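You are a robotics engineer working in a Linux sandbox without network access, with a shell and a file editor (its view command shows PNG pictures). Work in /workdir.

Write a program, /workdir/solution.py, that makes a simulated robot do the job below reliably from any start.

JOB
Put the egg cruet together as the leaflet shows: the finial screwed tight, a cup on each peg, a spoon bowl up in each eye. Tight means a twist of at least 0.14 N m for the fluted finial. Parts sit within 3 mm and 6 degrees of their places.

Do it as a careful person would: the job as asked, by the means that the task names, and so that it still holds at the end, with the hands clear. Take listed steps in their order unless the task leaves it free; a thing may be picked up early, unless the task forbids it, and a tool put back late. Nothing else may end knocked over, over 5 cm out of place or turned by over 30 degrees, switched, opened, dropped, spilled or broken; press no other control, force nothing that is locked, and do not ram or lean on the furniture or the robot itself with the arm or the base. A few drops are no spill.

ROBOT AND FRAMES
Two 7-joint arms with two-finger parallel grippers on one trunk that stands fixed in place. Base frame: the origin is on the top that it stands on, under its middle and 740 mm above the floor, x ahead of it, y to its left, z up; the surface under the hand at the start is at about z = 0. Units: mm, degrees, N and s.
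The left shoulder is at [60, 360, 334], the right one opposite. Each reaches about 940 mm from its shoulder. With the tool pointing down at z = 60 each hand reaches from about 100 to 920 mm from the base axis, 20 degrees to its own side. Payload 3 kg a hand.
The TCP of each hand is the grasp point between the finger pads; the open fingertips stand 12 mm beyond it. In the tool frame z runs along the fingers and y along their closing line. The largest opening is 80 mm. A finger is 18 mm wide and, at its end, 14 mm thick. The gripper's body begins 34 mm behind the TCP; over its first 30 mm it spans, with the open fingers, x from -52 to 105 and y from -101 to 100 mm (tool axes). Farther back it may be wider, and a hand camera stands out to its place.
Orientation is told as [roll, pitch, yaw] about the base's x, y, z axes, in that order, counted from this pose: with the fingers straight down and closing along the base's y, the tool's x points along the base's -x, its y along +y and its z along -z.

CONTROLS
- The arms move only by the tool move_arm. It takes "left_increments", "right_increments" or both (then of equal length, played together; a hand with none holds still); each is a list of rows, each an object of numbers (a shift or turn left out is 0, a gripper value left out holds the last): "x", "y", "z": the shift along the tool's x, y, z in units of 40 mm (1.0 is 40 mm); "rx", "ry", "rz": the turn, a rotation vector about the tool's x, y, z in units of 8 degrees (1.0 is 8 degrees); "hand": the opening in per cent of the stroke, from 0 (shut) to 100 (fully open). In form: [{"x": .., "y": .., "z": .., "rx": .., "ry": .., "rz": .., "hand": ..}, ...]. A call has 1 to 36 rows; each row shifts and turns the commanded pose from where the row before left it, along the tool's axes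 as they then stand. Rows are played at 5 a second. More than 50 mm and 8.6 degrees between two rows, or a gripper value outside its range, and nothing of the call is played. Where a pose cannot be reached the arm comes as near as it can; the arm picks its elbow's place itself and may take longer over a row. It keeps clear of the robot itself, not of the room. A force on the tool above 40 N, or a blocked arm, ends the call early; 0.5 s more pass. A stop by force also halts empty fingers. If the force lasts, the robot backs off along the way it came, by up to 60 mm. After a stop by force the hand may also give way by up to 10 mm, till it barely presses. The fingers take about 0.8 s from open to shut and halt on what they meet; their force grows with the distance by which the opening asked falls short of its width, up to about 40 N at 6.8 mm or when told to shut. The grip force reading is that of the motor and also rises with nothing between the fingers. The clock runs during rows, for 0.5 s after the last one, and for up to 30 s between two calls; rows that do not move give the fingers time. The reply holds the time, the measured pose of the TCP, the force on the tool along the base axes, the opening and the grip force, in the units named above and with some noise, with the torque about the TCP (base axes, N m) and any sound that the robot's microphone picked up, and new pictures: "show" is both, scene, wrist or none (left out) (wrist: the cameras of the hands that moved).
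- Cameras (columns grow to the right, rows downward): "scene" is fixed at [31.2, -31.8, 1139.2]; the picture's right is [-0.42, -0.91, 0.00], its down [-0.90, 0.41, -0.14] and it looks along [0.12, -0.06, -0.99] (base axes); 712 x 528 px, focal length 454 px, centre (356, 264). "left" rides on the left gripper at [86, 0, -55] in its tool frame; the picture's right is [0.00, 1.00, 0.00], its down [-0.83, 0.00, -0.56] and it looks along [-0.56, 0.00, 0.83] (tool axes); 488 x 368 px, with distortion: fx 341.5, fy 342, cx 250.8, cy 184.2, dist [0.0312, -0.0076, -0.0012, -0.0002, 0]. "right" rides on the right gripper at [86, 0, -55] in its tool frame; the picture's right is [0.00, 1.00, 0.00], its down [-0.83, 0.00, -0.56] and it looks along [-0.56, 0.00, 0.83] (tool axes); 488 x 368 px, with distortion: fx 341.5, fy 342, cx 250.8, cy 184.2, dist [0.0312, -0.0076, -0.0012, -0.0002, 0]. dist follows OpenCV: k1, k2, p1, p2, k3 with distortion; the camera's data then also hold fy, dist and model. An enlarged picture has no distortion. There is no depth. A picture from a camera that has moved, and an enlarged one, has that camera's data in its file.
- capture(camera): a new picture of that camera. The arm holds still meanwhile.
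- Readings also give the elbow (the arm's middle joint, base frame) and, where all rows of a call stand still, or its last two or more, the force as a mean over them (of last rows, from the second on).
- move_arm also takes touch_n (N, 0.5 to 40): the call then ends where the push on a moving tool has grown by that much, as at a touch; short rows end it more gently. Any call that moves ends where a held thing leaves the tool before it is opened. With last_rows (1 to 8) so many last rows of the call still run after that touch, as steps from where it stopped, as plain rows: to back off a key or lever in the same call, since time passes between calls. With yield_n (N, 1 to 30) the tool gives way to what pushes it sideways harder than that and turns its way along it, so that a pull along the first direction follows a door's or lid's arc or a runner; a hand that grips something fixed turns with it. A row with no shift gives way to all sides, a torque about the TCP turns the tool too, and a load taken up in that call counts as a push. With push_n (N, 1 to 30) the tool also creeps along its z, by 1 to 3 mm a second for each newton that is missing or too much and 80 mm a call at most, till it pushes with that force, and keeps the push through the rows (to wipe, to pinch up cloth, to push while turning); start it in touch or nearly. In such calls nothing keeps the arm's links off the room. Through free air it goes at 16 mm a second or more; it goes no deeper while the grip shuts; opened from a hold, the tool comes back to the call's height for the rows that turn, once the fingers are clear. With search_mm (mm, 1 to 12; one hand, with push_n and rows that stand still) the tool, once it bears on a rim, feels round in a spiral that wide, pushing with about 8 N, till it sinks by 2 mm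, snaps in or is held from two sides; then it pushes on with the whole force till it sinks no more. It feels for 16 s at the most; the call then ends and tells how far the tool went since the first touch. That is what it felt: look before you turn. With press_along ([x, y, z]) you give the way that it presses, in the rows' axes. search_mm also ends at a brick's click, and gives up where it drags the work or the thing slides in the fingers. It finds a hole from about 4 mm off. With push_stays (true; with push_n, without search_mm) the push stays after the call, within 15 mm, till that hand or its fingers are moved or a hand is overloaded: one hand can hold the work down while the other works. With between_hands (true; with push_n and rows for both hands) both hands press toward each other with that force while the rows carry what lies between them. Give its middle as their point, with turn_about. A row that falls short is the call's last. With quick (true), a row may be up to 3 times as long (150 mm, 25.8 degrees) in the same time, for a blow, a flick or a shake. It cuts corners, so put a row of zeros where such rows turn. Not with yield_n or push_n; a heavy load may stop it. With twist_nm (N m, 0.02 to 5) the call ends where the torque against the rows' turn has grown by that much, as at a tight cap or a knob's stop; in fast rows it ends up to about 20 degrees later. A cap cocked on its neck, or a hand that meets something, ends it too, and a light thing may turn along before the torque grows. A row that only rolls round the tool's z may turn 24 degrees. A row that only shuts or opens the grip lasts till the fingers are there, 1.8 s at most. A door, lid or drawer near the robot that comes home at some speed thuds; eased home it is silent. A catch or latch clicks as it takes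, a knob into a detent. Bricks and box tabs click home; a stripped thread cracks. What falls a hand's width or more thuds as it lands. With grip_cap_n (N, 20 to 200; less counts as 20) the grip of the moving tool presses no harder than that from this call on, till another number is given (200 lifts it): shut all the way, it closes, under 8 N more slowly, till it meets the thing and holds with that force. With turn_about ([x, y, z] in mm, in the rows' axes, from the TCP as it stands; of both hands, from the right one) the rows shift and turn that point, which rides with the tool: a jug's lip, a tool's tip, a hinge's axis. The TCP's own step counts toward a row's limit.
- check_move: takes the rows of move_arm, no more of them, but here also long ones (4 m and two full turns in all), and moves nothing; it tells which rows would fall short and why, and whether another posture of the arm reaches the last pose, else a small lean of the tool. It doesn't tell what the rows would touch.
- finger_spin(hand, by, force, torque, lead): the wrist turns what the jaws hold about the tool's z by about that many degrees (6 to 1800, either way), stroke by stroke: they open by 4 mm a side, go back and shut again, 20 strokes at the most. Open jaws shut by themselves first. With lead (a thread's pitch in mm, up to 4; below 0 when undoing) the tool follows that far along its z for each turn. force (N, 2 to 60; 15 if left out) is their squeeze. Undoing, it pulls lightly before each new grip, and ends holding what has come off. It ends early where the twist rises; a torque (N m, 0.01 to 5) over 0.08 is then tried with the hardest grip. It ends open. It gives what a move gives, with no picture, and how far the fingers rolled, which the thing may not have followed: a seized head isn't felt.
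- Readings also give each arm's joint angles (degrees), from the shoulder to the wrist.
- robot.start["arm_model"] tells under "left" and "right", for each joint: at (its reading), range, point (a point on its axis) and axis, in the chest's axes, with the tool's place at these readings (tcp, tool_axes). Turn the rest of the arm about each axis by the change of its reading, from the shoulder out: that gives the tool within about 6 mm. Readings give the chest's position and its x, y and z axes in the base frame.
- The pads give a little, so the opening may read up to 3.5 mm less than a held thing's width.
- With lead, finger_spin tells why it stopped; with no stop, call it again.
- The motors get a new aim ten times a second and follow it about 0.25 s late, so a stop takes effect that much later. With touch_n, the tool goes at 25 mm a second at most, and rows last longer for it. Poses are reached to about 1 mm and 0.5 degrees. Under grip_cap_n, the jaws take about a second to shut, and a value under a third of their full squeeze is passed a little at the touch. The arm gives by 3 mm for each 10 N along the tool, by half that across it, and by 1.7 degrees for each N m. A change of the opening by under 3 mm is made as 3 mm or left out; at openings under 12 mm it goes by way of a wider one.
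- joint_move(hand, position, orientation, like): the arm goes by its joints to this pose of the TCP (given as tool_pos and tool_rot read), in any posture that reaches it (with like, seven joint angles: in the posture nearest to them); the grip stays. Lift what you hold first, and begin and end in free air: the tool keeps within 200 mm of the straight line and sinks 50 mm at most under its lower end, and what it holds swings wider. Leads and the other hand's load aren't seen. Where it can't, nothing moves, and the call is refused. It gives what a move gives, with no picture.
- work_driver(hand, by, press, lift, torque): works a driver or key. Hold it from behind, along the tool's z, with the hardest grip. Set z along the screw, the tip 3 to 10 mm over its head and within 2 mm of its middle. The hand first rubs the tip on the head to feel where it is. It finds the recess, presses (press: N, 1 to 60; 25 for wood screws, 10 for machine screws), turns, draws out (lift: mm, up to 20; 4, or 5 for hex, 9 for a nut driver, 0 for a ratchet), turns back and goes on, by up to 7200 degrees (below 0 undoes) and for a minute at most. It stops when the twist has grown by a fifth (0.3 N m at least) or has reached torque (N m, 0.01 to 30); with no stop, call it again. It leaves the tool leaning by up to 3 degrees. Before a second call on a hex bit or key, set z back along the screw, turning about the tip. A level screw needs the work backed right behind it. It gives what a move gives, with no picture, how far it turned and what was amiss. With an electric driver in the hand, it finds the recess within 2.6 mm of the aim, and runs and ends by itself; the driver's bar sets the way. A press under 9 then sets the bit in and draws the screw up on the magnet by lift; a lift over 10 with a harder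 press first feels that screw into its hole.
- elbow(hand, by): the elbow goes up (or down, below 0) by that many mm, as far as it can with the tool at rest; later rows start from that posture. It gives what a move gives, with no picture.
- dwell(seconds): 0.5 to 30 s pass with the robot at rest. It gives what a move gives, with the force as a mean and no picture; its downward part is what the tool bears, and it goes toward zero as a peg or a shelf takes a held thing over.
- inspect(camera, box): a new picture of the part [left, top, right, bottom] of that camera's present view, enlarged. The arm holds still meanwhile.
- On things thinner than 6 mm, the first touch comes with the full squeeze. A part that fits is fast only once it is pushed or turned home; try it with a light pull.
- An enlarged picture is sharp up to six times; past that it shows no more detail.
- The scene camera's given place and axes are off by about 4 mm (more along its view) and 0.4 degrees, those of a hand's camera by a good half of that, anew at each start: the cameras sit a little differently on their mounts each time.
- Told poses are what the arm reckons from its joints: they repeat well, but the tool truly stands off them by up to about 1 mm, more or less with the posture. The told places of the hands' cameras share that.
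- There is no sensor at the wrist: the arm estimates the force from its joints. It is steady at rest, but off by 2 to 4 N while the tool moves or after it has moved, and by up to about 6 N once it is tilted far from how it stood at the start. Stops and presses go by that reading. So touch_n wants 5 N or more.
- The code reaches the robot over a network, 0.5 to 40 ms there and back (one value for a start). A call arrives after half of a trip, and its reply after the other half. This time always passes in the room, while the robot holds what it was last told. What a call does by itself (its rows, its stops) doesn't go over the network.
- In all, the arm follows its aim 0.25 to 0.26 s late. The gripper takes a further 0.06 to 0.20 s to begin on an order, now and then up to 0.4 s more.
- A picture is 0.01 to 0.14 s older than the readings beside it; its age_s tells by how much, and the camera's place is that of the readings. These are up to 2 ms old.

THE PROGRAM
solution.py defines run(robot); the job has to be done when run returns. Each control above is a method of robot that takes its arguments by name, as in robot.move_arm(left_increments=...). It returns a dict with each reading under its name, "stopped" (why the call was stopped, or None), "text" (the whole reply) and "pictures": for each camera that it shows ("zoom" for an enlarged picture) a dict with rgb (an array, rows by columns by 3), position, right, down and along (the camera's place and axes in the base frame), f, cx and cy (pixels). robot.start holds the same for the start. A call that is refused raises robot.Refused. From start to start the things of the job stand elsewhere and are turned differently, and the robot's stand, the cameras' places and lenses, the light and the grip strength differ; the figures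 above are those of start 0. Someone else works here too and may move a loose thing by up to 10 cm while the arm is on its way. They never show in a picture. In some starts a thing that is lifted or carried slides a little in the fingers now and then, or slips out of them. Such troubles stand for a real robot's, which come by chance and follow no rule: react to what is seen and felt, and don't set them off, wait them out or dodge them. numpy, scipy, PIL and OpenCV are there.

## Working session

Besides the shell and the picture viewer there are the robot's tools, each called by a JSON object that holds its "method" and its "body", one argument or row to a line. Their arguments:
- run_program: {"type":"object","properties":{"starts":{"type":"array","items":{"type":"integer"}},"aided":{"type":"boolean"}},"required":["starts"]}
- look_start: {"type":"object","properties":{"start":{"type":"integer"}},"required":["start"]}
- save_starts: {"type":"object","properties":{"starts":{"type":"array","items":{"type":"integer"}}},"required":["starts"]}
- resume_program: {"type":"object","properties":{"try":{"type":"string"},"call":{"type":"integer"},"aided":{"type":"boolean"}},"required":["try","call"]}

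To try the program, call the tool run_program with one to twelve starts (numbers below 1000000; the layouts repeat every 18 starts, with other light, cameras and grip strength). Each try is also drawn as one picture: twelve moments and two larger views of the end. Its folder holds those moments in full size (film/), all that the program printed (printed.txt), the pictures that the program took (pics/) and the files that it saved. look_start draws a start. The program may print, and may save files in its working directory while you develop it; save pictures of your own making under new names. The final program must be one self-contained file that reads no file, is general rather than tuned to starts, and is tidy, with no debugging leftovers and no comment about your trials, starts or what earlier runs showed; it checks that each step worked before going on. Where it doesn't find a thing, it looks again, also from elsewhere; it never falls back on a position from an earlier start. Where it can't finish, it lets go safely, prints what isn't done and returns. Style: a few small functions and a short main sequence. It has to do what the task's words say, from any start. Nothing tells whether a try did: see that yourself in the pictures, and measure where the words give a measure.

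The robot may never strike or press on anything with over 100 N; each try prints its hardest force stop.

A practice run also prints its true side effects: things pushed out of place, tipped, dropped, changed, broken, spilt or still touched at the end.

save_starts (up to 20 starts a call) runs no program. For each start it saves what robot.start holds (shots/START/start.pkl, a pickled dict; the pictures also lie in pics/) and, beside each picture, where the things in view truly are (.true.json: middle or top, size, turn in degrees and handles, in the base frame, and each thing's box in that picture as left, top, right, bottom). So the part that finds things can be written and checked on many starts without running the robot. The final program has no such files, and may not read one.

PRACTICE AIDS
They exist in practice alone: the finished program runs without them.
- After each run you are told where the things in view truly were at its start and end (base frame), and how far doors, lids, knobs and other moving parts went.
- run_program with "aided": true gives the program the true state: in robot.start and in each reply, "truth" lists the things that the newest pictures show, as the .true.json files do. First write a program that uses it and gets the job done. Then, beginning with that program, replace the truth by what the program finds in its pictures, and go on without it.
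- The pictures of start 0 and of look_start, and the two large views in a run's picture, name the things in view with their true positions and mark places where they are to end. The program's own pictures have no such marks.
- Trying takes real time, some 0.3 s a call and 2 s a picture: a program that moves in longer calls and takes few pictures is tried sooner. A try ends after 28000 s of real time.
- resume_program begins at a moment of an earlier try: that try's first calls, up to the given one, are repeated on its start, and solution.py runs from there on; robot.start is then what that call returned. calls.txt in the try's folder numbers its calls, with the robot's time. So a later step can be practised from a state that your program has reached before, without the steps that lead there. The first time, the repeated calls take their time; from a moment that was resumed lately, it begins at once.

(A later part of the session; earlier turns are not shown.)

```bash
cd /workdir && cat src/a_head.py src/b_shape.py src/c_parts.py
```

```text
"""Assemble the egg cruet: rest, column, carrier, collar, finial, six cups, six spoons.

Things are found by matching the outlines of their shapes to the edges in the hand cameras' pictures.
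Grasps and arm postures are chosen against a model of what was seen. Poses are 4 x 4 matrices, lengths mm.
"""
from itertools import product

import cv2
import numpy as np
from scipy.optimize import least_squares
from scipy.spatial import ConvexHull, cKDTree
from scipy.spatial.transform import Rotation

UP = np.array([0.0, 0.0, 1.0])


class Trouble(Exception):
    """A step did not work; it may be tried anew."""


# ---------------------------------------------------------------- poses

def pose(position=(0, 0, 0), rotation=np.eye(3)):
    result = np.eye(4)
    result[:3, :3], result[:3, 3] = rotation, position
    return result


def turn(axis, degrees):
    return pose(rotation=Rotation.from_euler(axis, degrees, degrees=True).as_matrix())


def shift(x=0.0, y=0.0, z=0.0):
    return pose((x, y, z))


def raised(frame, height):
    return shift(z=height) @ frame


def twist(vector):
    """The pose of a shift (mm) and a rotation vector (degrees)."""
    return pose(vector[:3], Rotation.from_rotvec(vector[3:], degrees=True).as_matrix())


def untwist(frame):
    return np.r_[frame[:3, 3], Rotation.from_matrix(frame[:3, :3]).as_rotvec(degrees=True)]


def inverse(frame):
    return pose(-frame[:3, :3].T @ frame[:3, 3], frame[:3, :3].T)


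def apply(frame, points):
    return np.asarray(points, float) @ frame[:3, :3].T + frame[:3, 3]


def unit(vectors):
    return vectors / (np.linalg.norm(vectors, axis=-1, keepdims=True) + 1e-12)


def heading(vector):
    return np.degrees(np.arctan2(vector[1], vector[0]))


def lean(frame):
    """Degrees between a frame's z and the vertical."""
    return np.degrees(np.arccos(np.clip(frame[2, 2], -1, 1)))


def wrap(degrees, period=360.0):
    return (degrees + period / 2) % period - period / 2


def apart(a, b):
    return np.linalg.norm(a[:3, 3] - b[:3, 3])


# ---------------------------------------------------------------- shapes

def spread(corners, spacing):
    """Evenly spaced points and directions along a polyline."""
    points, directions = [], []
    for a, b in zip(corners[:-1], corners[1:]):
        count = max(1, round(np.linalg.norm(b - a) / spacing))
        points.append(a + (np.arange(count)[:, None] + 0.5) / count * (b - a))
        directions.append(np.tile(unit(b - a), (count, 1)))
    return np.vstack(points), np.vstack(directions)


def ring(radius, spacing):
    """Unit vectors toward evenly spaced points on a level circle."""
    angles = np.linspace(0, 2 * np.pi, max(8, round(2 * np.pi * radius / spacing)), endpoint=False)
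    return np.c_[np.cos(angles), np.sin(angles), 0 * angles]


class Lathe:
    """A solid of revolution about an upright axis; its profile (radius, height) runs counter-clockwise."""
    CELL = 0.2

    def __init__(self, profile, at=(0, 0), smooth=()):
        self.profile, self.at, self.smooth = np.array(profile, float), np.array([*at, 0.0]), smooth
        cells = np.round((self.profile + [0, 2]) / self.CELL).astype(np.int32)
        solid = np.zeros(cells.max(0)[::-1] + 8, np.uint8)
        cv2.fillPoly(solid, [cells], 1)
        self.solid = cv2.erode(solid, np.ones((5, 5), np.uint8)) > 0

    def contains(self, points):
        radius = np.hypot(points[..., 0] - self.at[0], points[..., 1] - self.at[1])
        rows = np.clip((points[..., 2] + 2) / self.CELL + 0.5, 0, self.solid.shape[0] - 1).astype(int)
        return self.solid[rows, np.minimum(radius / self.CELL + 0.5, self.solid.shape[1] - 1).astype(int)]

    def skin(self, spacing):
        levels = np.vstack([self.profile, spread(self.profile, spacing)[0]])
        return np.vstack([self.at + radius * ring(radius, spacing) + height * UP for radius, height in levels])

    def edges(self, eye, spacing):
        """Its creases, and its silhouette as seen from the eye."""
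        for index, (radius, height) in enumerate(self.profile):
            if radius > 0 and index not in self.smooth:
                outward = ring(radius, spacing)
                yield self.at + radius * outward + height * UP, np.cross(UP, outward)
        eye = eye - self.at
        for (r0, z0), (r1, z1) in zip(self.profile[:-1], self.profile[1:]):
            if z1 - z0 > 0.5:
                cosine = (r0 + (r1 - r0) / (z1 - z0) * (eye[2] - z0)) / (np.hypot(*eye[:2]) + 1e-9)
                for side in (-1, 1) if abs(cosine) < 0.98 else ():
                    angle = np.arctan2(eye[1], eye[0]) + side * np.arccos(cosine)
                    out = np.array([np.cos(angle), np.sin(angle), 0])
                    yield spread(self.at + np.array([r0 * out + z0 * UP, r1 * out + z1 * UP]), spacing)


class Shape:
    """Lathes and sharp edges (wires) in a thing's own frame: origin under its middle, z up when it stands."""

    def __init__(self, lathes=(), wires=(), spacing=1.0, faces=()):
        self.lathes, self.wires, self.spacing = lathes, [np.array(w, float) for w in wires], spacing
        self.skin = np.vstack([*(lathe.skin(5) for lathe in lathes), *(spread(w, 5)[0] for w in self.wires), *faces])
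        self.hull = self.skin[ConvexHull(self.skin, qhull_options="QJ").vertices]
        self.height, self.radius = self.hull[:, 2].max(), np.hypot(*self.hull[:, :2].T).max()

    def contains(self, points):
        inside = np.zeros(points.shape[:-1], bool)
        for lathe in self.lathes:
            inside |= lathe.contains(points)
        return inside

    def outline(self, eye, coarseness=1.0):
        """Points and directions of the edges that the shape does not itself hide from the eye."""
        spacing = self.spacing * coarseness
        edges = [edge for lathe in self.lathes for edge in lathe.edges(eye, spacing)]
        edges += [spread(wire, spacing) for wire in self.wires]
        points, directions = (np.vstack(column) for column in zip(*edges))
        steps = np.arange(0.8, np.hypot(self.height, 2 * self.radius) if self.lathes else 0, 1.5)
        seen = ~self.contains(points[:, None] + steps[:, None] * unit(eye - points)[:, None]).any(1)
        return points[seen], directions[seen]


def tube(bore, radius, height, chamfer=1.2, at=(0, 0)):
    return Lathe([(bore, chamfer), (bore + chamfer, 0), (radius, 0), (radius, height), (bore + chamfer, height),
                  (bore, height - chamfer)], at)


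def pin(radius, foot, top, at=(0, 0)):
    return Lathe([(0, foot), (radius, foot), (radius, top - 1), (radius - 1, top), (0, top)], at, smooth=(2,))


def rectangle(x0, x1, y0, y1, z):
    return [(x0, y0, z), (x1, y0, z), (x1, y1, z), (x0, y1, z), (x0, y0, z)]


def bowl_rim(scale, depth):
    angles = np.radians(np.arange(-75, 256, 15))
    return np.c_[depth + 0 * angles, 9.7 * scale * np.cos(angles), 97 + 14 * scale * np.sin(angles)]


def leaflet_line(*corners):
    """A line on the leaflet's face, given as (sideways, share of the way up)."""
    return [(135 * up, side, 265 * up) for side, up in corners]


BOARD_TOP, BOARD_HALF, RACK_TOP = 9.0, (150, 400), 35.0
TRAY_FLOOR, PEG_TOP, ROD_TOP, DISH_FLOOR = 16.5, 31.7, 128.0, 20.0
PEGS = [turn("z", 30 + 60 * k) @ shift(x=75) for k in range(6)]
EYES = [turn("z", 60 * k) @ shift(x=29.8) for k in range(6)]
RACKS = [(-111, -91, -360, -225), (-51, -31, -360, -225)]
RACK_HOLES = [shift(x, y) for x in (-41, -101) for y in (-245, -295, -345)]
SHAPES = {
    "stand": Shape([Lathe([(0, 10.4), (104.6, 10.4), (104.6, 20.5), (98.4, 20.5), (98.4, TRAY_FLOOR),
                           (0, TRAY_FLOOR)]),
                    pin(3.85, TRAY_FLOOR, ROD_TOP), *[pin(3.25, TRAY_FLOOR, PEG_TOP, peg[:2, 3]) for peg in PEGS]],
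                   spacing=1.5),
    "rest": Shape([Lathe([(4.4, 1.3), (5.7, 0), (16, 0), (16, 5), (9, 5), (9, 17), (37.9, 17), (37.9, 25), (35, 25),
                          (35, DISH_FLOOR), (9.3, DISH_FLOOR), (9.3, 30), (4.4, 30)])]),
    "column": Shape([Lathe([(4.4, 1.1), (5.5, 0), (9.3, 0), (9.3, 4), (7.8, 7.5), (11.3, 14), (11.3, 26), (7.8, 32.5),
                            (9.3, 36), (9.3, 40), (5.5, 40), (4.4, 38.9)], smooth=(5, 6))], spacing=0.7),
    "carrier": Shape([tube(4.4, 9.4, 16), *[tube(2.8, 5.6, 16, at=eye[:2, 3]) for eye in EYES]],
                     [apply(eye, [(-20, y, 12), (-6, y, 12)]) for eye in EYES for y in (-2, 2)]),
    "collar": Shape([tube(4.4, 9.3, 14)], spacing=0.5),
    "finial": Shape([Lathe([(0, 15), (4, 15), (4, 0), (9.45, 0), (9.45, 14), (12.8, 14), (12.8, 27), (1.8, 40),
                            (0, 40)], smooth=(1, 6))], spacing=0.7),
    "cup": Shape([Lathe([(0, 17), (4.2, 17), (4.2, 1.5), (5.7, 0), (16, 0), (16, 4), (7.4, 4), (7.4, 18), (13.5, 23),
                         (20.4, 35), (21.9, 54), (19.2, 54), (18, 35.5), (10.9, 26.2), (0, 26.2)],
                        smooth=(1, 9, 12))]),
    "spoon": Shape([Lathe([(0, 0), (2.35, 0), (2.35, 84), (0, 84)])], [bowl_rim(1, -1.1)], spacing=0.7),
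    "board": Shape(wires=[rectangle(-150, 150, -400, 400, 0), *[rectangle(*rack, RACK_TOP) for rack in RACKS]],
                   spacing=5),
    "leaflet": Shape(wires=[leaflet_line((-210, 0), (210, 0), (210, 1), (-210, 1), (-210, 0))], spacing=5,
                     faces=[leaflet_line(*[(side, up) for side in range(-210, 211, 10)])
                            for up in np.linspace(0, 1, 30)]),
}
```

```bash
cd /workdir && cat src/d_view.py src/e_fit.py
```

```text
# ---------------------------------------------------------------- pictures

class View:
    """An undistorted picture with its camera and the strength of its edges."""

    def __init__(self, picture, mount_error=np.eye(4)):
        axes = Rotation.from_matrix(np.array([picture[k] for k in ("right", "down", "along")]).T).as_matrix()
        self.told = pose(picture["position"], axes)
        self.camera = self.told @ mount_error
        self.focal = np.array([picture["f"], picture.get("fy", picture["f"])])
        self.centre = np.array([picture["cx"], picture["cy"]]) - 0.5
        self.rgb = np.ascontiguousarray(picture["rgb"], np.uint8)
        if picture.get("dist") is not None:
            lens = np.array([[self.focal[0], 0, self.centre[0]], [0, self.focal[1], self.centre[1]], [0, 0, 1]])
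            self.rgb = cv2.undistort(self.rgb, lens, np.array(picture["dist"], float))
        self.size = np.array(self.rgb.shape[1::-1])
        self.blocked, self.responses = np.zeros(self.rgb.shape[:2], np.uint8), {}
        logs = np.log(cv2.GaussianBlur(self.rgb.astype(np.float32), (0, 0), 0.8) + 20)
        colours = logs @ np.float32([[1 / 3, 1, 0.35], [1 / 3, -1, 0.35], [1 / 3, 0, -0.7]])
        gx, gy = (cv2.Scharr(colours, -1, *axis) / 32 for axis in ((1, 0), (0, 1)))
        self.tensor = np.dstack([(gx * gx).sum(2), 2 * (gx * gy).sum(2), (gy * gy).sum(2)])
        self.noise = max(np.sqrt(np.percentile(self.tensor[..., 0] + self.tensor[..., 2], 30)), 0.003)

    @property
    def eye(self):
        return self.camera[:3, 3]

    def project(self, points):
        local = (points - self.eye) @ self.camera[:3, :3]
        return local[..., :2] / np.maximum(local[..., 2:], 1.0) * self.focal + self.centre

    def scale(self, point):
        """Pixels a millimetre at that point."""
        return self.focal[0] / max((point - self.eye) @ self.camera[:3, 2], 1.0)

    def normals(self, points, directions):
        along = unit(self.project(points + 0.1 * directions) - self.project(points))
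        return along[..., ::-1] * [1, -1]

    def shows(self, pixels):
        within = ((pixels >= 3) & (pixels <= self.size - 4)).all(-1)
        column, row = np.moveaxis(np.clip(pixels, 0, self.size - 1).astype(int), -1, 0)
        return within & (self.blocked[row, column] == 0)

    def block(self, points, grow=0):
        """Disregard what lies behind the convex hull of these points."""
        corners = cv2.convexHull(np.clip(self.project(points), -5000, 5000).astype(np.int32))
        cv2.fillConvexPoly(self.blocked, corners, 1)
        cv2.polylines(self.blocked, [corners], True, 1, 1 + 2 * int(grow))

    def strength(self, pixels, normals):
        """How far the contrast across the normals exceeds that along them, in units of the noise."""
        grid = pixels.astype(np.float32)
        xx, xy, yy = np.moveaxis(cv2.remap(self.tensor, grid[..., 0], grid[..., 1], cv2.INTER_LINEAR), -1, 0)
        across = np.maximum(xx * normals[..., 0] ** 2 + xy * normals[..., 0] * normals[..., 1]
                            + yy * normals[..., 1] ** 2, 0)
        return np.maximum(np.sqrt(across) - 1.5 * np.sqrt(np.maximum(xx + yy - across, 0)), 0) / self.noise

    def response(self, tolerance):
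        """For twelve directions of the normal, a map of the trust in an edge within that many pixels."""
        radius = int(np.clip(round(tolerance), 1, 12))
        if radius not in self.responses:
            grid = np.dstack(np.meshgrid(np.arange(self.size[0]), np.arange(self.size[1])))
            disc = cv2.getStructuringElement(cv2.MORPH_ELLIPSE, (2 * radius - 1,) * 2)
            maps = [trust(self.strength(grid, np.array([np.cos(a), np.sin(a)]))) for a in np.arange(12) * np.pi / 12]
            maps = np.array([cv2.GaussianBlur(cv2.dilate(m, disc), (0, 0), 0.5 * radius) for m in maps], np.float32)
            maps[:, ~self.shows(grid)] = 0.3
            self.responses[radius] = maps
        return self.responses[radius]

    def nearest_edges(self, points, directions, reach):
        """For each model point: its normal, the pixels to the likeliest edge along it, and that edge's weight."""
        pixels, normals = self.project(points), self.normals(points, directions)
        step = max(0.5, reach / 8)
        offsets = np.arange(-12 * step - 2 * step, 12 * step + 2.5 * step, step)
        profile = self.strength(pixels[:, None] + offsets[:, None] * normals[:, None], normals[:, None])
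        before, middle, after = profile[:, :-2], profile[:, 1:-1], profile[:, 2:]
        distance = offsets[1:-1] + step * (before - after) / np.minimum(2 * (before - 2 * middle + after), -1e-6)
        weight = (middle > before) * (middle >= after) * trust(middle) * np.exp(-0.5 * (distance / reach) ** 2)
        best = np.arange(len(points)), weight.argmax(1)
        return normals, np.clip(distance[best], -3 * reach, 3 * reach), weight[best] * self.shows(pixels)


def trust(strength):
    return strength ** 2 / (strength ** 2 + 9)


def edge_equations(view, points, directions, frame, reach):
    """Weighted pixel errors of an outline, and how a small twist of the frame about its origin changes them."""
    normals, errors, weights = view.nearest_edges(points, directions, reach)
    local, pixels = apply(inverse(frame), points), view.project(points)
    moved = [view.project(apply(frame @ twist(0.01 * axis), local)) for axis in np.eye(6)]
    slopes = np.array([((m - pixels) * normals).sum(1) / 0.01 for m in moved]).T
    return slopes * np.sqrt(weights)[:, None], errors * np.sqrt(weights), weights


def lattice(spans, steps):
    """All twists on a grid with these half-widths and steps."""
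    axes = [np.arange(-np.floor(span / step), np.floor(span / step) + 1) * step for span, step in zip(spans, steps)]
    return np.stack(np.meshgrid(*axes, indexing="ij"), -1).reshape(-1, 6)


def placed_outline(view, shape, frame, coarseness=1.0):
    points, directions = shape.outline(apply(inverse(frame), view.eye), coarseness)
    return apply(frame, points), directions @ frame[:3, :3].T


def rough_scores(view, shape, frame, pivot, twists, tolerance, count=250):
    """How well the outline meets edges after each twist about the pivot, give or take the tolerance (mm)."""
    points, directions = placed_outline(view, shape, frame, 1.5)
    keep = slice(None, None, max(1, len(points) // count))
    points, directions = apply(inverse(pivot), points[keep]), directions[keep] @ pivot[:3, :3]
    response = view.response(tolerance * view.scale(apply(frame, shape.hull.mean(0))))
    turns, index = np.unique(twists[:, 3:], axis=0, return_inverse=True)
    scores = np.zeros(len(twists))
    for number, rotation in enumerate(turns):
        turned, chosen = pivot @ twist(np.r_[0, 0, 0, rotation]), index.ravel() == number
        moved = apply(turned, points)
        normals = view.normals(moved, directions @ turned[:3, :3].T)
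        bins = np.round(np.arctan2(normals[:, 1], normals[:, 0]) / np.pi * len(response)).astype(int) % len(response)
        pixels = view.project(moved + (twists[chosen, :3] @ pivot[:3, :3].T)[:, None])
        pixels = np.clip(pixels + 0.5, 0, view.size - 1).astype(int)
        scores[chosen] = response[bins, pixels[..., 1], pixels[..., 0]].mean(1)
    return scores


def refine(views, shape, frame, pivot, slack, start=np.zeros(6), reach=1.0):
    """Fit a twist about the pivot, held back by its slack; gives the thing's frame and the share of edges met."""
    current, share = np.array(start, float), 0.0
    relative, stiffness = inverse(pivot) @ frame, 1 / np.square(np.maximum(slack, 1e-3))
    for round_, shrink in enumerate((1, 1, 0.7, 0.5, 0.35, 0.25, 0.15, 0.15)):
        moved = pivot @ twist(current)
        if round_ in (0, 3):
            outlines = [shape.outline(apply(inverse(moved @ relative), view.eye)) for view in views]
        normal, right, met, shown = np.diag(stiffness), -stiffness * current, 0.0, 0.0
        for view, (points, directions) in zip(views, outlines):
            points, directions = apply(moved @ relative, points), directions @ (moved @ relative)[:3, :3].T
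            scale = view.scale(points.mean(0))
            slopes, errors, weights = edge_equations(view, points, directions, moved, max(1.0, reach * shrink * scale))
            trusted = 0.2 / (0.5 + 0.15 * scale) ** 2
            normal, right = normal + trusted * slopes.T @ slopes, right + trusted * slopes.T @ errors
            met, shown = met + weights.sum(), shown + max(view.shows(view.project(points)).sum(), 0.3 * len(points))
        current, share = untwist(twist(current) @ twist(np.linalg.solve(normal, right))), met / shown
    return pivot @ twist(current) @ relative, share


def peaks(twists, scores, separation, count):
    """The best twists that differ from each other by more than the separation."""
    scores, found = scores.copy(), []
    while len(found) < count and scores.max() > 0:
        found.append(twists[scores.argmax()])
        scores[(np.abs(twists - found[-1]) <= separation).all(1)] = 0
    return found


def locate(views, shape, frame, pivot, spans, slack, step=0.8, tries=3):
    """Search within the spans (mm, degrees) about the pivot, then fit; gives the frame and the share of edges met."""
    arm = np.linalg.norm(apply(inverse(pivot) @ frame, shape.hull), axis=1).max()
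    steps = np.r_[[step] * 3, [np.degrees(1.5 * step / arm)] * 3]
    twists = lattice(spans, steps)
    scores = sum(rough_scores(view, shape, frame, pivot, twists, 0.7 * step) for view in views)
    starts = peaks(twists, scores + 1e-6, 2.5 * steps, tries)
    return max((refine(views, shape, frame, pivot, slack, start, step) for start in starts), key=lambda fit: fit[1])


def calibrate(views, stand):
    """A hand camera's error on its mount and the stand's frame, from views of the stand from several sides."""
    fits = [locate([view], SHAPES["stand"], stand, stand, (14, 14, 16, 0, 0, 0), (20, 20, 20, 0.5, 0.5, 1), 2.0, 5)
            for view in views]
    fits = [(view, seen) for view, (seen, share) in zip(views, fits) if share > 0.4]
    if len(fits) < 3:
        raise Trouble("the stand was not seen well enough to set up the camera")

    def misfit(x):
        centre = shift(x[6], x[7]) @ stand @ shift(z=60)
        gaps = [untwist(inverse(centre) @ view.told @ twist(x[:6]) @ inverse(view.camera) @ seen @ shift(z=60))[:5]
                for view, seen in fits]
        return np.r_[x / [3, 3, 6, 0.3, 0.3, 0.3, 50, 50], np.ravel(gaps / np.array([0.3, 0.3, 0.6, 0.3, 0.3]))]

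    solution = least_squares(misfit, np.zeros(8), loss="soft_l1", f_scale=2).x
    return twist(solution[:6]), shift(*solution[6:]) @ stand
```

```bash
cd /workdir && cat src/f_arm.py src/g_scene.py src/h_plan.py
```

```text
# ---------------------------------------------------------------- the robot's body

DOWN = turn("y", 180)
FINGER = np.array([[(-9, 0, -6), (9, 14.5, 12)], [(-10, 8, -14), (10, 21, -6)], [(-10.5, 11, -34), (10.5, 26, -14)]])
PALM = np.array([[(-19, -104, -115), (19, 100, -34)], [(-26, -45, -110), (26, 45, -65)],
                 [(-52, -15, -82), (-29, 15, -46)], [(-36, -105, -150), (36, 88, -110)]])
TOOL_RODS = np.array([[(28, 0, -93), (80, 0, -73)], [(90, 0, -66), (90, 1, -66)], [(0, 0, -135), (0, 0, -220)]])
TOOL_RADII = np.array([7, 18, 50])
LINK_RADII = np.array([80, 65, 72, 72, 62, 50, 55])
POST_RODS, POST_RADII = np.array([[(0, 0, 0), (0, 0, 700)], [(0, 0, 90), (40, 0, 90)]]), np.array([50, 45])
PALM_RODS, PALM_RADII = np.array([[(0, -82, -56), (0, 80, -56)], [(0, -80, -125), (0, 60, -125)]]), np.array([24, 35])


def finger_boxes(gap):
    boxes = FINGER + [0, gap / 2, 0]
    return np.concatenate([boxes, np.sort(boxes * [1, -1, 1], axis=1)])


def corners(boxes):
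    return np.stack([boxes[:, [i, j, k], [0, 1, 2]] for i in (0, 1) for j in (0, 1) for k in (0, 1)], 1)


def box_distance(points, boxes):
    beyond = np.maximum(boxes[:, 0] - points[:, None], points[:, None] - boxes[:, 1])
    return (np.linalg.norm(np.maximum(beyond, 0), axis=2) + np.minimum(beyond.max(2), 0)).min(initial=1e3)


def rod_distance(points, rods, radii, point_radii=0.0):
    """The least gap between balls at the points and capsules round the rods."""
    along, offset = rods[:, 1] - rods[:, 0], points[:, None] - rods[:, 0]
    share = np.clip((offset * along).sum(2) / (along * along).sum(1), 0, 1)
    gaps = np.linalg.norm(offset - share[..., None] * along, axis=2) - radii - np.reshape(point_radii, (-1, 1))
    return gaps.min(initial=1e3)


def beads(rods, radii):
    """Capsules as rows of balls."""
    shares = np.linspace(0, 1, 7)[:, None, None]
    return (rods[:, 0] + shares * (rods[:, 1] - rods[:, 0])).reshape(-1, 3), np.tile(radii, 7)


class Chain:
    """One arm's kinematics, for many sets of joint angles (radians) at once."""

    def __init__(self, model, chest):
        self.zero, (self.low, self.high) = np.radians(model["at"]), np.radians(model["range"]).T
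        self.points = apply(chest, model["point"])
        self.axes = unit(np.array(model["axis"]) @ chest[:3, :3].T)
        self.tool = chest @ pose(model["tcp"], Rotation.from_matrix(np.array(model["tool_axes"]).T).as_matrix())
        self.shoulder = self.points[0]

    def forward(self, angles):
        """The tool's frames, and the joints' points and axes."""
        angles = np.atleast_2d(angles)
        frames, points, axes = np.tile(np.eye(4), (len(angles), 1, 1)), [], []
        for point, axis, angle in zip(self.points, self.axes, (angles - self.zero).T):
            points.append(frames[:, :3, :3] @ point + frames[:, :3, 3])
            axes.append(frames[:, :3, :3] @ axis)
            cross, joint = np.cross(np.eye(3), axis), np.tile(np.eye(4), (len(angles), 1, 1))
            joint[:, :3, :3] += np.sin(angle)[:, None, None] * cross + (1 - np.cos(angle))[:, None, None] * (cross @ cross)
            joint[:, :3, 3] = point - joint[:, :3, :3] @ point
            frames = frames @ joint
        return frames @ self.tool, np.stack(points, 1), np.stack(axes, 1)

    def follow(self, angles, targets, rounds=12, tidy=0.0):
        """Joint angles that reach the targets from these angles, and by how much (mm) each misses."""
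        angles = np.array(np.broadcast_to(angles, (len(targets), 7)))
        for round_ in range(rounds):
            tools, points, axes = self.forward(angles)
            turns = Rotation.from_matrix(targets[:, :3, :3] @ tools[:, :3, :3].transpose(0, 2, 1)).as_rotvec()
            errors = np.hstack([(targets[:, :3, 3] - tools[:, :3, 3]) / 300, turns])
            slopes = np.concatenate([np.cross(axes, tools[:, None, :3, 3] - points) / 300, axes], 2)
            solver = slopes @ np.linalg.inv(slopes.transpose(0, 2, 1) @ slopes + 1e-3 * np.eye(6))
            wish = np.maximum(self.low + 0.4 - angles, 0) - np.maximum(angles - self.high + 0.4, 0)
            wish = (wish - 0.3 * angles * [0, 0, 1, 0, 0, 0, 0]) * tidy * (round_ < rounds - 5)
            steps = wish + np.einsum("nij,nj->ni", solver, errors - np.einsum("nij,ni->nj", slopes, wish))
            angles = np.clip(angles + steps / np.maximum(np.abs(steps).max(1, keepdims=True) / 0.4, 1), self.low, self.high)
        return angles, 300 * np.linalg.norm(errors, axis=1)

    def strain(self, angles, misses):
        """A cost that grows toward the joints' ends, with a wrist or arm stretched straight, and with a miss."""
        margins = np.degrees(np.minimum(angles - self.low, self.high - angles))
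        bends = np.degrees(np.abs(angles[:, [3, 5]])) - [35, -10]
        cost = (np.maximum(28 - margins, 0) ** 2).sum(1) / 150 + (np.maximum(25 - bends, 0) ** 2).sum(1) / 150
        cost += 0.3 * (angles[:, [2, 4]] ** 2).sum(1)
        return np.where((misses < 2) & (margins.min(1) > 6) & (bends[:, 0] > 0), cost, np.inf)

    def postures(self, targets):
        """The easiest elbow-up joint angles for each target, and their strain."""
        wrists = targets[:, :3, 3] - 200 * targets[:, :3, 2] - self.shoulder
        seeds = np.zeros((3, len(targets), 7)) + [0, 0, 0, 2.2, 0, 0.9, 0]
        seeds[..., 0] = np.arctan2(wrists[:, 1], wrists[:, 0]) * self.axes[0, 2]
        seeds[..., 6] = (self.low[6] + self.high[6]) / 2 + np.array([[-2], [0], [2]])
        angles, misses = self.follow(seeds.reshape(-1, 7), np.tile(targets, (3, 1, 1)), 30, 1.0)
        costs = self.strain(angles, misses).reshape(3, -1)
        return angles.reshape(3, -1, 7)[costs.argmin(0), np.arange(len(targets))], costs.min(0)

    def links(self, angles):
        """Rods for the base, shoulder, upper arm, elbow, forearm and the two parts of the wrist."""
        _, (p,), (a,) = self.forward(angles)
        return np.array([(p[0] * [1, 1, 0], p[0]), (p[1] - 65 * a[1], p[1] + 65 * a[1]), (p[1], p[2]),
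                         (p[3] - 45 * a[3], p[3] + 45 * a[3]), (p[3], p[4]), (p[4] - 75 * a[5], p[4] + 75 * a[5]),
                         (p[4], p[6])])


class Hand:
    """One arm with its gripper and camera."""

    def __init__(self, robot, side):
        self.robot, self.side, self.mount_error, self.refused = robot, side, np.eye(4), []
        self.held, self.hold = None, np.eye(4)
        chest = pose(robot.start["chest position"], np.array(robot.start["chest axes"], float).T)
        self.chain = Chain(robot.start["arm_model"][side], chest)
        self.read(robot.start)
        self.aim, self.wide = self.tool, View(robot.start["pictures"][side])
        self.mount = inverse(self.tool) @ self.wide.told
        outward = np.sign(self.chain.shoulder[1])
        self.parking = shift(480, 600 * outward, 520) @ turn("z", 30 * outward) @ DOWN
        other = Chain(robot.start["arm_model"]["left" if side == "right" else "right"], chest)
        parked = other.postures((shift(480, -600 * outward, 520) @ turn("z", -30 * outward) @ DOWN)[None])[0][0]
        self.others = np.vstack([POST_RODS, other.links(parked)]), np.r_[POST_RADII, LINK_RADII]

    def read(self, reply):
        self.reply = reply
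        self.tool = shift(*reply[self.side + "_tool_pos"]) @ turn("xyz", reply[self.side + "_tool_rot"]) @ DOWN
        self.angles = np.radians(reply[self.side + "_joint angles"])
        self.gap = reply[self.side + "_finger_gap"]

    def rows(self, targets, stride, swing):
        """Rows that lead from the present aim through the targets in steps of at most stride mm and swing degrees."""
        rows, current = [], self.aim
        for target in targets:
            change = untwist(inverse(current) @ target)
            count = int(np.ceil(max(np.linalg.norm(change[:3]) / stride, np.linalg.norm(change[3:]) / swing, 1e-3)))
            stops = [current @ twist(change * k / count) for k in range(count + 1)]
            steps = [untwist(inverse(a) @ b) / [40, 40, 40, 8, 8, 8] for a, b in zip(stops, stops[1:])]
            rows += [dict(zip(("x", "y", "z", "rx", "ry", "rz"), map(float, step))) for step in steps]
            current = target
        return rows

    def can_reach(self, *targets):
        reply = self.robot.check_move(**{self.side + "_increments": self.rows(targets, 150, 45)[:36]})
        return "fall short" not in reply["text"]

    def move(self, *targets, stride=40, swing=8, gap=None, rest=2, **options):
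        """Go through the targets; tells whether the hand came to the last one without a stop."""
        rows = self.rows(targets, stride, swing) + [{} for _ in range(rest)]
        if gap is not None:
            rows[0]["hand"] = float(np.clip(gap / 0.8, 0, 100))
        for first in range(0, len(rows), 36):
            self.read(self.robot.move_arm(**{self.side + "_increments": rows[first:first + 36]}, **options))
            if self.reply["stopped"] or "out of reach" in self.reply["text"]:
                self.aim = self.tool
                return False
        self.aim = targets[-1] if apart(self.tool, targets[-1]) < 1.5 else self.tool
        return True

    def go(self, *targets, **options):
        if not self.move(*targets, **options) and apart(self.tool, targets[-1]) > 3:
            raise Trouble(f"the {self.side} hand did not get through: {self.reply['stopped'] or 'out of reach'}")

    def settle(self, target, tolerance=0.4):
        """Go to the target and take out what the readings show to be left."""
        self.go(target, stride=20, rest=3)
        for _ in range(2):
            error = untwist(inverse(self.tool) @ target)
            if np.linalg.norm(error[:3]) < tolerance and np.linalg.norm(error[3:]) < 0.35:
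                break
            self.go(target @ twist(0.8 * error), rest=3)
            self.aim = target

    def grip(self, gap, force=40):
        rows = [{"hand": float(np.clip(gap / 0.8, 0, 100))}, {}]
        self.read(self.robot.move_arm(**{self.side + "_increments": rows}, grip_cap_n=force))

    def swing_to(self, target, angles):
        """Go by the joints; both ends must be high in free air."""
        rotation = Rotation.from_matrix((target @ DOWN)[:3, :3]).as_euler("xyz", degrees=True)
        self.read(self.robot.joint_move(hand=self.side, position=target[:3, 3].tolist(), orientation=rotation.tolist(),
                                        like=np.degrees(angles).tolist()))
        self.aim = target if apart(self.tool, target) < 1.5 else self.tool

    def body(self):
        """Rods and radii for the whole arm and hand as they stand."""
        rods = [self.chain.links(self.angles), apply(self.tool, TOOL_RODS), apply(self.tool, PALM_RODS)]
        return np.vstack(rods), np.r_[LINK_RADII, TOOL_RADII, PALM_RADII]

    def round_robot(self, tool, angles):
        """The least gap to the post, to its own base and to the other arm when that is parked."""
        links = self.chain.links(angles)
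        arm, arm_radii = beads(links[3:], LINK_RADII[3:])
        hand, hand_radii = beads(apply(tool, np.vstack([TOOL_RODS, PALM_RODS])), np.r_[TOOL_RADII, PALM_RADII])
        return min(rod_distance(arm, *self.others, arm_radii), rod_distance(hand, *self.others, hand_radii),
                   rod_distance(hand, links[:3], LINK_RADII[:3], hand_radii))

    def camera_at(self, tool):
        return tool @ self.mount @ self.mount_error

    def look(self, points=None, margin=0.0):
        """A picture: the whole view, or enlarged to the points with a margin (mm) round them."""
        if points is None:
            picture = self.robot.capture(camera=self.side)["pictures"][self.side]
        else:
            self.wide.camera = self.camera_at(self.tool)
            pixels, pad = self.wide.project(points), margin * self.wide.scale(points.mean(0))
            low, high = np.clip([pixels.min(0) - pad, pixels.max(0) + pad], 0, self.wide.size)
            half = self.wide.size / 2 * np.clip(((high - low) / self.wide.size).max(), 1 / 6, 1)
            middle = np.clip((low + high) / 2, half, self.wide.size - half)
            box = np.round(np.r_[middle - half, middle + half]).astype(int).tolist()
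            picture = self.robot.inspect(camera=self.side, box=box)["pictures"]["zoom"]
        view = View(picture, self.mount_error)
        view.tool = view.told @ inverse(self.mount)
        for box in corners(finger_boxes(self.gap)):
            view.block(apply(view.tool, box), 0.7 * view.scale(view.tool[:3, 3]))
        return view


# ---------------------------------------------------------------- what stands where

class Thing:
    def __init__(self, kind, frame):
        self.kind, self.frame, self.shape, self.seat = kind, frame, SHAPES[kind], None

    @property
    def middle(self):
        return apply(self.frame, self.shape.height / 2 * UP)


class Scene:
    """The things that were seen, and the room that they leave for an arm."""

    def __init__(self):
        self.things = []

    def all(self, *kinds):
        return [thing for thing in self.things if thing.kind in kinds]

    def one(self, kind):
        return next(iter(self.all(kind)), None)

    def floor(self, points, margin=0.0):
        """The height of the table or the board under the points."""
        if not self.one("board"):
            return np.full(np.shape(points)[:-1], BOARD_TOP)
        local = apply(inverse(self.one("board").frame), points)
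        return BOARD_TOP * (np.abs(local[..., :2]) < np.add(BOARD_HALF, margin)).all(-1)

    def space(self, without=None):
        return Space(self, [thing for thing in self.things if thing is not without])


class Space:
    """Some things as a cloud of points."""
    NEAR = np.array([(-80, -130, -260), (135, 130, 40)])

    def __init__(self, scene, things):
        self.scene = scene
        self.cloud = np.vstack([-1e3 * UP] + [apply(thing.frame, thing.shape.skin) for thing in things])
        self.tall, self.tree = self.cloud[self.cloud[:, 2] > 50][::3], cKDTree(self.cloud)

    def round_hand(self, tool, gap):
        """The least gap to the hand; the fingertips may come nearer to things than its body."""
        local = apply(inverse(tool), self.cloud[np.abs(self.cloud[:, 1] - tool[1, 3]) < 280])
        local = local[((local > self.NEAR[0]) & (local < self.NEAR[1])).all(1)]
        fingers, body = apply(tool, corners(finger_boxes(gap))), apply(tool, corners(PALM))
        ends = apply(tool, TOOL_RODS)
        return min(2 * box_distance(local, finger_boxes(gap)) + 1, box_distance(local, PALM),
                   rod_distance(local, TOOL_RODS, TOOL_RADII),
                   8 * (fingers[..., 2] - self.scene.floor(fingers, 1)).min(),
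                   (body[..., 2] - self.scene.floor(body, 5)).min(),
                   (ends[..., 2] - self.scene.floor(ends, 15) - TOOL_RADII[:, None]).min())

    def round_arm(self, chain, angles):
        return rod_distance(self.tall, chain.links(angles)[2:], LINK_RADII[2:])

    def round_thing(self, shape, frame):
        return self.tree.query(apply(frame, shape.hull[::3]), distance_upper_bound=60)[0].min()


# ---------------------------------------------------------------- planning grasps and ways

class Grip:
    """A way to hold a part: the pads' middle and lowest height on it, its width, and the hand's tilts by preference."""

    def __init__(self, height, lowest, width, slack, tilts, sides=(0,)):
        self.height, self.lowest, self.tilts, self.sides = height, lowest, tilts, sides
        self.width, self.open = width, width + 2 * slack


ANY_TILT = (45, 38, 52, 30, 15, 0, -15, -30, -38, -45, -52, 60, -60)
GRIPS = {"rest": [Grip(26, DISH_FLOOR, 18.6, 6, (47, 52, 42))],
         "column": [Grip(22, 0, 22, 9, (45, 52, 38, 60))],
         "carrier": [Grip(10, 0, 38, 9, (0, 12, 24, -12))],
         "collar": [Grip(8, 0, 18.6, 9, ANY_TILT)],
         "finial": [Grip(21, 0, 25, 9, ANY_TILT)],
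         "cup": [Grip(49, 0, 43, 8, ANY_TILT)],
         "spoon": [Grip(102, 0, 4.7, 9, (15, 30, 0, -15, -30), (90, 270)),
                   Grip(98, 0, 19.4, 6, (45, 38, 52, 30, 15, 0, -15, -30), (0, 180))]}
SPINS = {"carrier": range(0, 360, 60), "spoon": (0,)}
REVERSIBLE = ("column", "carrier", "collar")


class Stop:
    """A pose of the tool with its joint angles and its cost."""

    def __init__(self, tool=None, angles=None, cost=np.inf):
        self.tool, self.angles, self.cost = tool, angles, cost


def crowding(gap):
    return max(12 - gap, 0) ** 2 / 25 if gap > 1 else np.inf


def best_stop(hand, space, tools, gap, extra=0.0, heights=(0, 15, 35, 60, 100), bound=np.inf):
    """Of these poses, each come to from above, the one that leaves the most room and strains the arm least."""
    if bound <= 0:
        return Stop()
    tools = np.array(tools)
    angles, costs = hand.chain.postures(tools)
    costs, best = costs + extra, Stop(cost=bound)
    for refused in hand.refused:
        costs += 8 * np.exp(-np.square((tools - refused)[:, :3] @ [0, 0, -200, 1] / 60).sum(1))
        costs[np.abs(tools - refused).max((1, 2)) < 0.1] = np.inf
    for index in np.argsort(costs):
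        if costs[index] >= best.cost:
            break
        cost = costs[index]
        for height in heights:
            if cost < best.cost:
                cost = max(cost, costs[index] + crowding(space.round_hand(raised(tools[index], height), gap)))
        if cost < best.cost:
            cost += crowding(space.round_arm(hand.chain, angles[index]) / 3)
            cost += 2 * crowding(hand.round_robot(tools[index], angles[index]) / 4)
        if cost < best.cost:
            best = Stop(tools[index], angles[index], cost)
    return best if best.tool is not None else Stop()


def alike(kind, frames):
    """The frames with every turn that leaves a part of this kind as it was."""
    return [frame @ turn("z", spin) for frame in frames for spin in SPINS.get(kind, range(0, 360, 15))]


def grasps(thing, grip, tilt):
    """For each way to hold the thing with this tilt: its frame in the tool's, and the tool's poses that give that."""
    tips, flipped = np.array([(-9, 0, 12), (9, 0, 12)]), shift(z=thing.shape.height) @ turn("x", 180)
    for end in [np.eye(4), flipped][:1 + (thing.kind in REVERSIBLE)]:
        for side in grip.sides:
            grasp = shift(z=grip.height) @ turn("z", side) @ turn("y", tilt) @ DOWN @ shift(z=-3)
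            frames = [frame for frame in alike(thing.kind, [thing.frame @ end])
                      if abs((frame @ grasp)[2, 1]) < 0.13 and (frame @ grasp)[2, 2] < -0.45]
            if frames and lean(frames[0]) > 30:
                lift = apply(frames[0], grip.height * UP)[2] - 7.5 - apply(frames[0] @ grasp, tips)[:, 2].min()
                grasp = inverse(frames[0]) @ raised(frames[0] @ grasp, lift)
            if frames:
                grasp = raised(grasp, max(0, grip.lowest + 1.5 - apply(grasp, tips)[:, 2].min()))
                yield inverse(grasp), [frame @ grasp for frame in frames]


class Plan:
    """Which hand takes a thing how, and where it lets go."""

    def __init__(self, hand=None, grip=None, hold=None, pick=None, place=None, cost=np.inf):
        self.hand, self.grip, self.hold, self.pick, self.place, self.cost = hand, grip, hold, pick, place, cost


def plan_transfer(scene, hands, thing, goals, grips=None):
    before, after, best = scene.space(), scene.space(without=thing), Plan()
    for grip in grips or GRIPS[thing.kind]:
        for rank, tilt in enumerate(grip.tilts):
            for (hold, tools), hand in product(grasps(thing, grip, tilt), hands):
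                cost = 0.15 * rank
                pick = best_stop(hand, before, tools, grip.open, bound=best.cost - cost)
                if pick.cost < np.inf:
                    tools = [goal @ inverse(hold) for goal in alike(thing.kind, goals)]
                    place = best_stop(hand, after, tools, grip.width + 6, bound=best.cost - cost - pick.cost)
                    if place.cost < np.inf:
                        best = Plan(hand, grip, hold, pick, place, cost + pick.cost + place.cost)
    return best


def viewpoint(space, hand, target, distance, slants=(0, 15, 30), sides=range(0, 360, 30), rolls=range(0, 360, 30)):
    """A stop whose camera looks at the target from that far, slanted from the vertical as little as may be."""
    choices = [(slant, side, roll) for slant in slants for side in (sides if slant else (0,)) for roll in rolls]
    tools = [shift(*target) @ turn("z", side) @ turn("y", slant) @ turn("z", roll - side - 90) @ shift(z=distance)
             @ turn("x", 180) @ inverse(hand.mount) for slant, side, roll in choices]
    extra = np.array([slants.index(slant) + 0.02 * rolls.index(roll) for slant, _, roll in choices])
    stop = best_stop(hand, space, tools, 100, extra, (0, 60))
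    if stop.tool is None:
        raise Trouble(f"the {hand.side} hand has no place to look from")
    return stop


def route(space, hand, start, end, lowest):
    """Tool poses and joint angles up from the start, across by the joints as low as there is room, and to the end."""
    best = -np.inf, None, None
    for height in np.arange(lowest, 450, 30):
        tops = np.array([raised(stop.tool, max(0, height - stop.tool[2, 3])) for stop in (start, end)])
        ends = hand.chain.follow(np.array([start.angles, end.angles]), tops, 20, 1.0)[0]
        ends = np.clip(ends, hand.chain.low + 0.12, hand.chain.high - 0.12)
        angles = np.linspace(*ends, 3 + int(np.abs(ends[1] - ends[0]) @ [8, 8, 4, 8, 3, 3, 2]))
        tools = hand.chain.forward(angles)[0]
        room = min(space.round_hand(tool, hand.gap) for tool in tools)
        room = min(room, *(space.round_arm(hand.chain, step) for step in angles))
        room = min(room, *(hand.round_robot(*step) for step in zip(tools[1:-1], angles[1:-1])))
        if hand.held:
            room = min(room, *(space.round_thing(hand.held.shape, tool @ hand.hold) for tool in tools))
        best = max(best, (min(room, 18), tools, angles), key=lambda way: way[0])
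        if room >= 18:
            break
    if best[0] < 5:
        raise Trouble(f"no free way for the {hand.side} hand")
    return best[1:]
```

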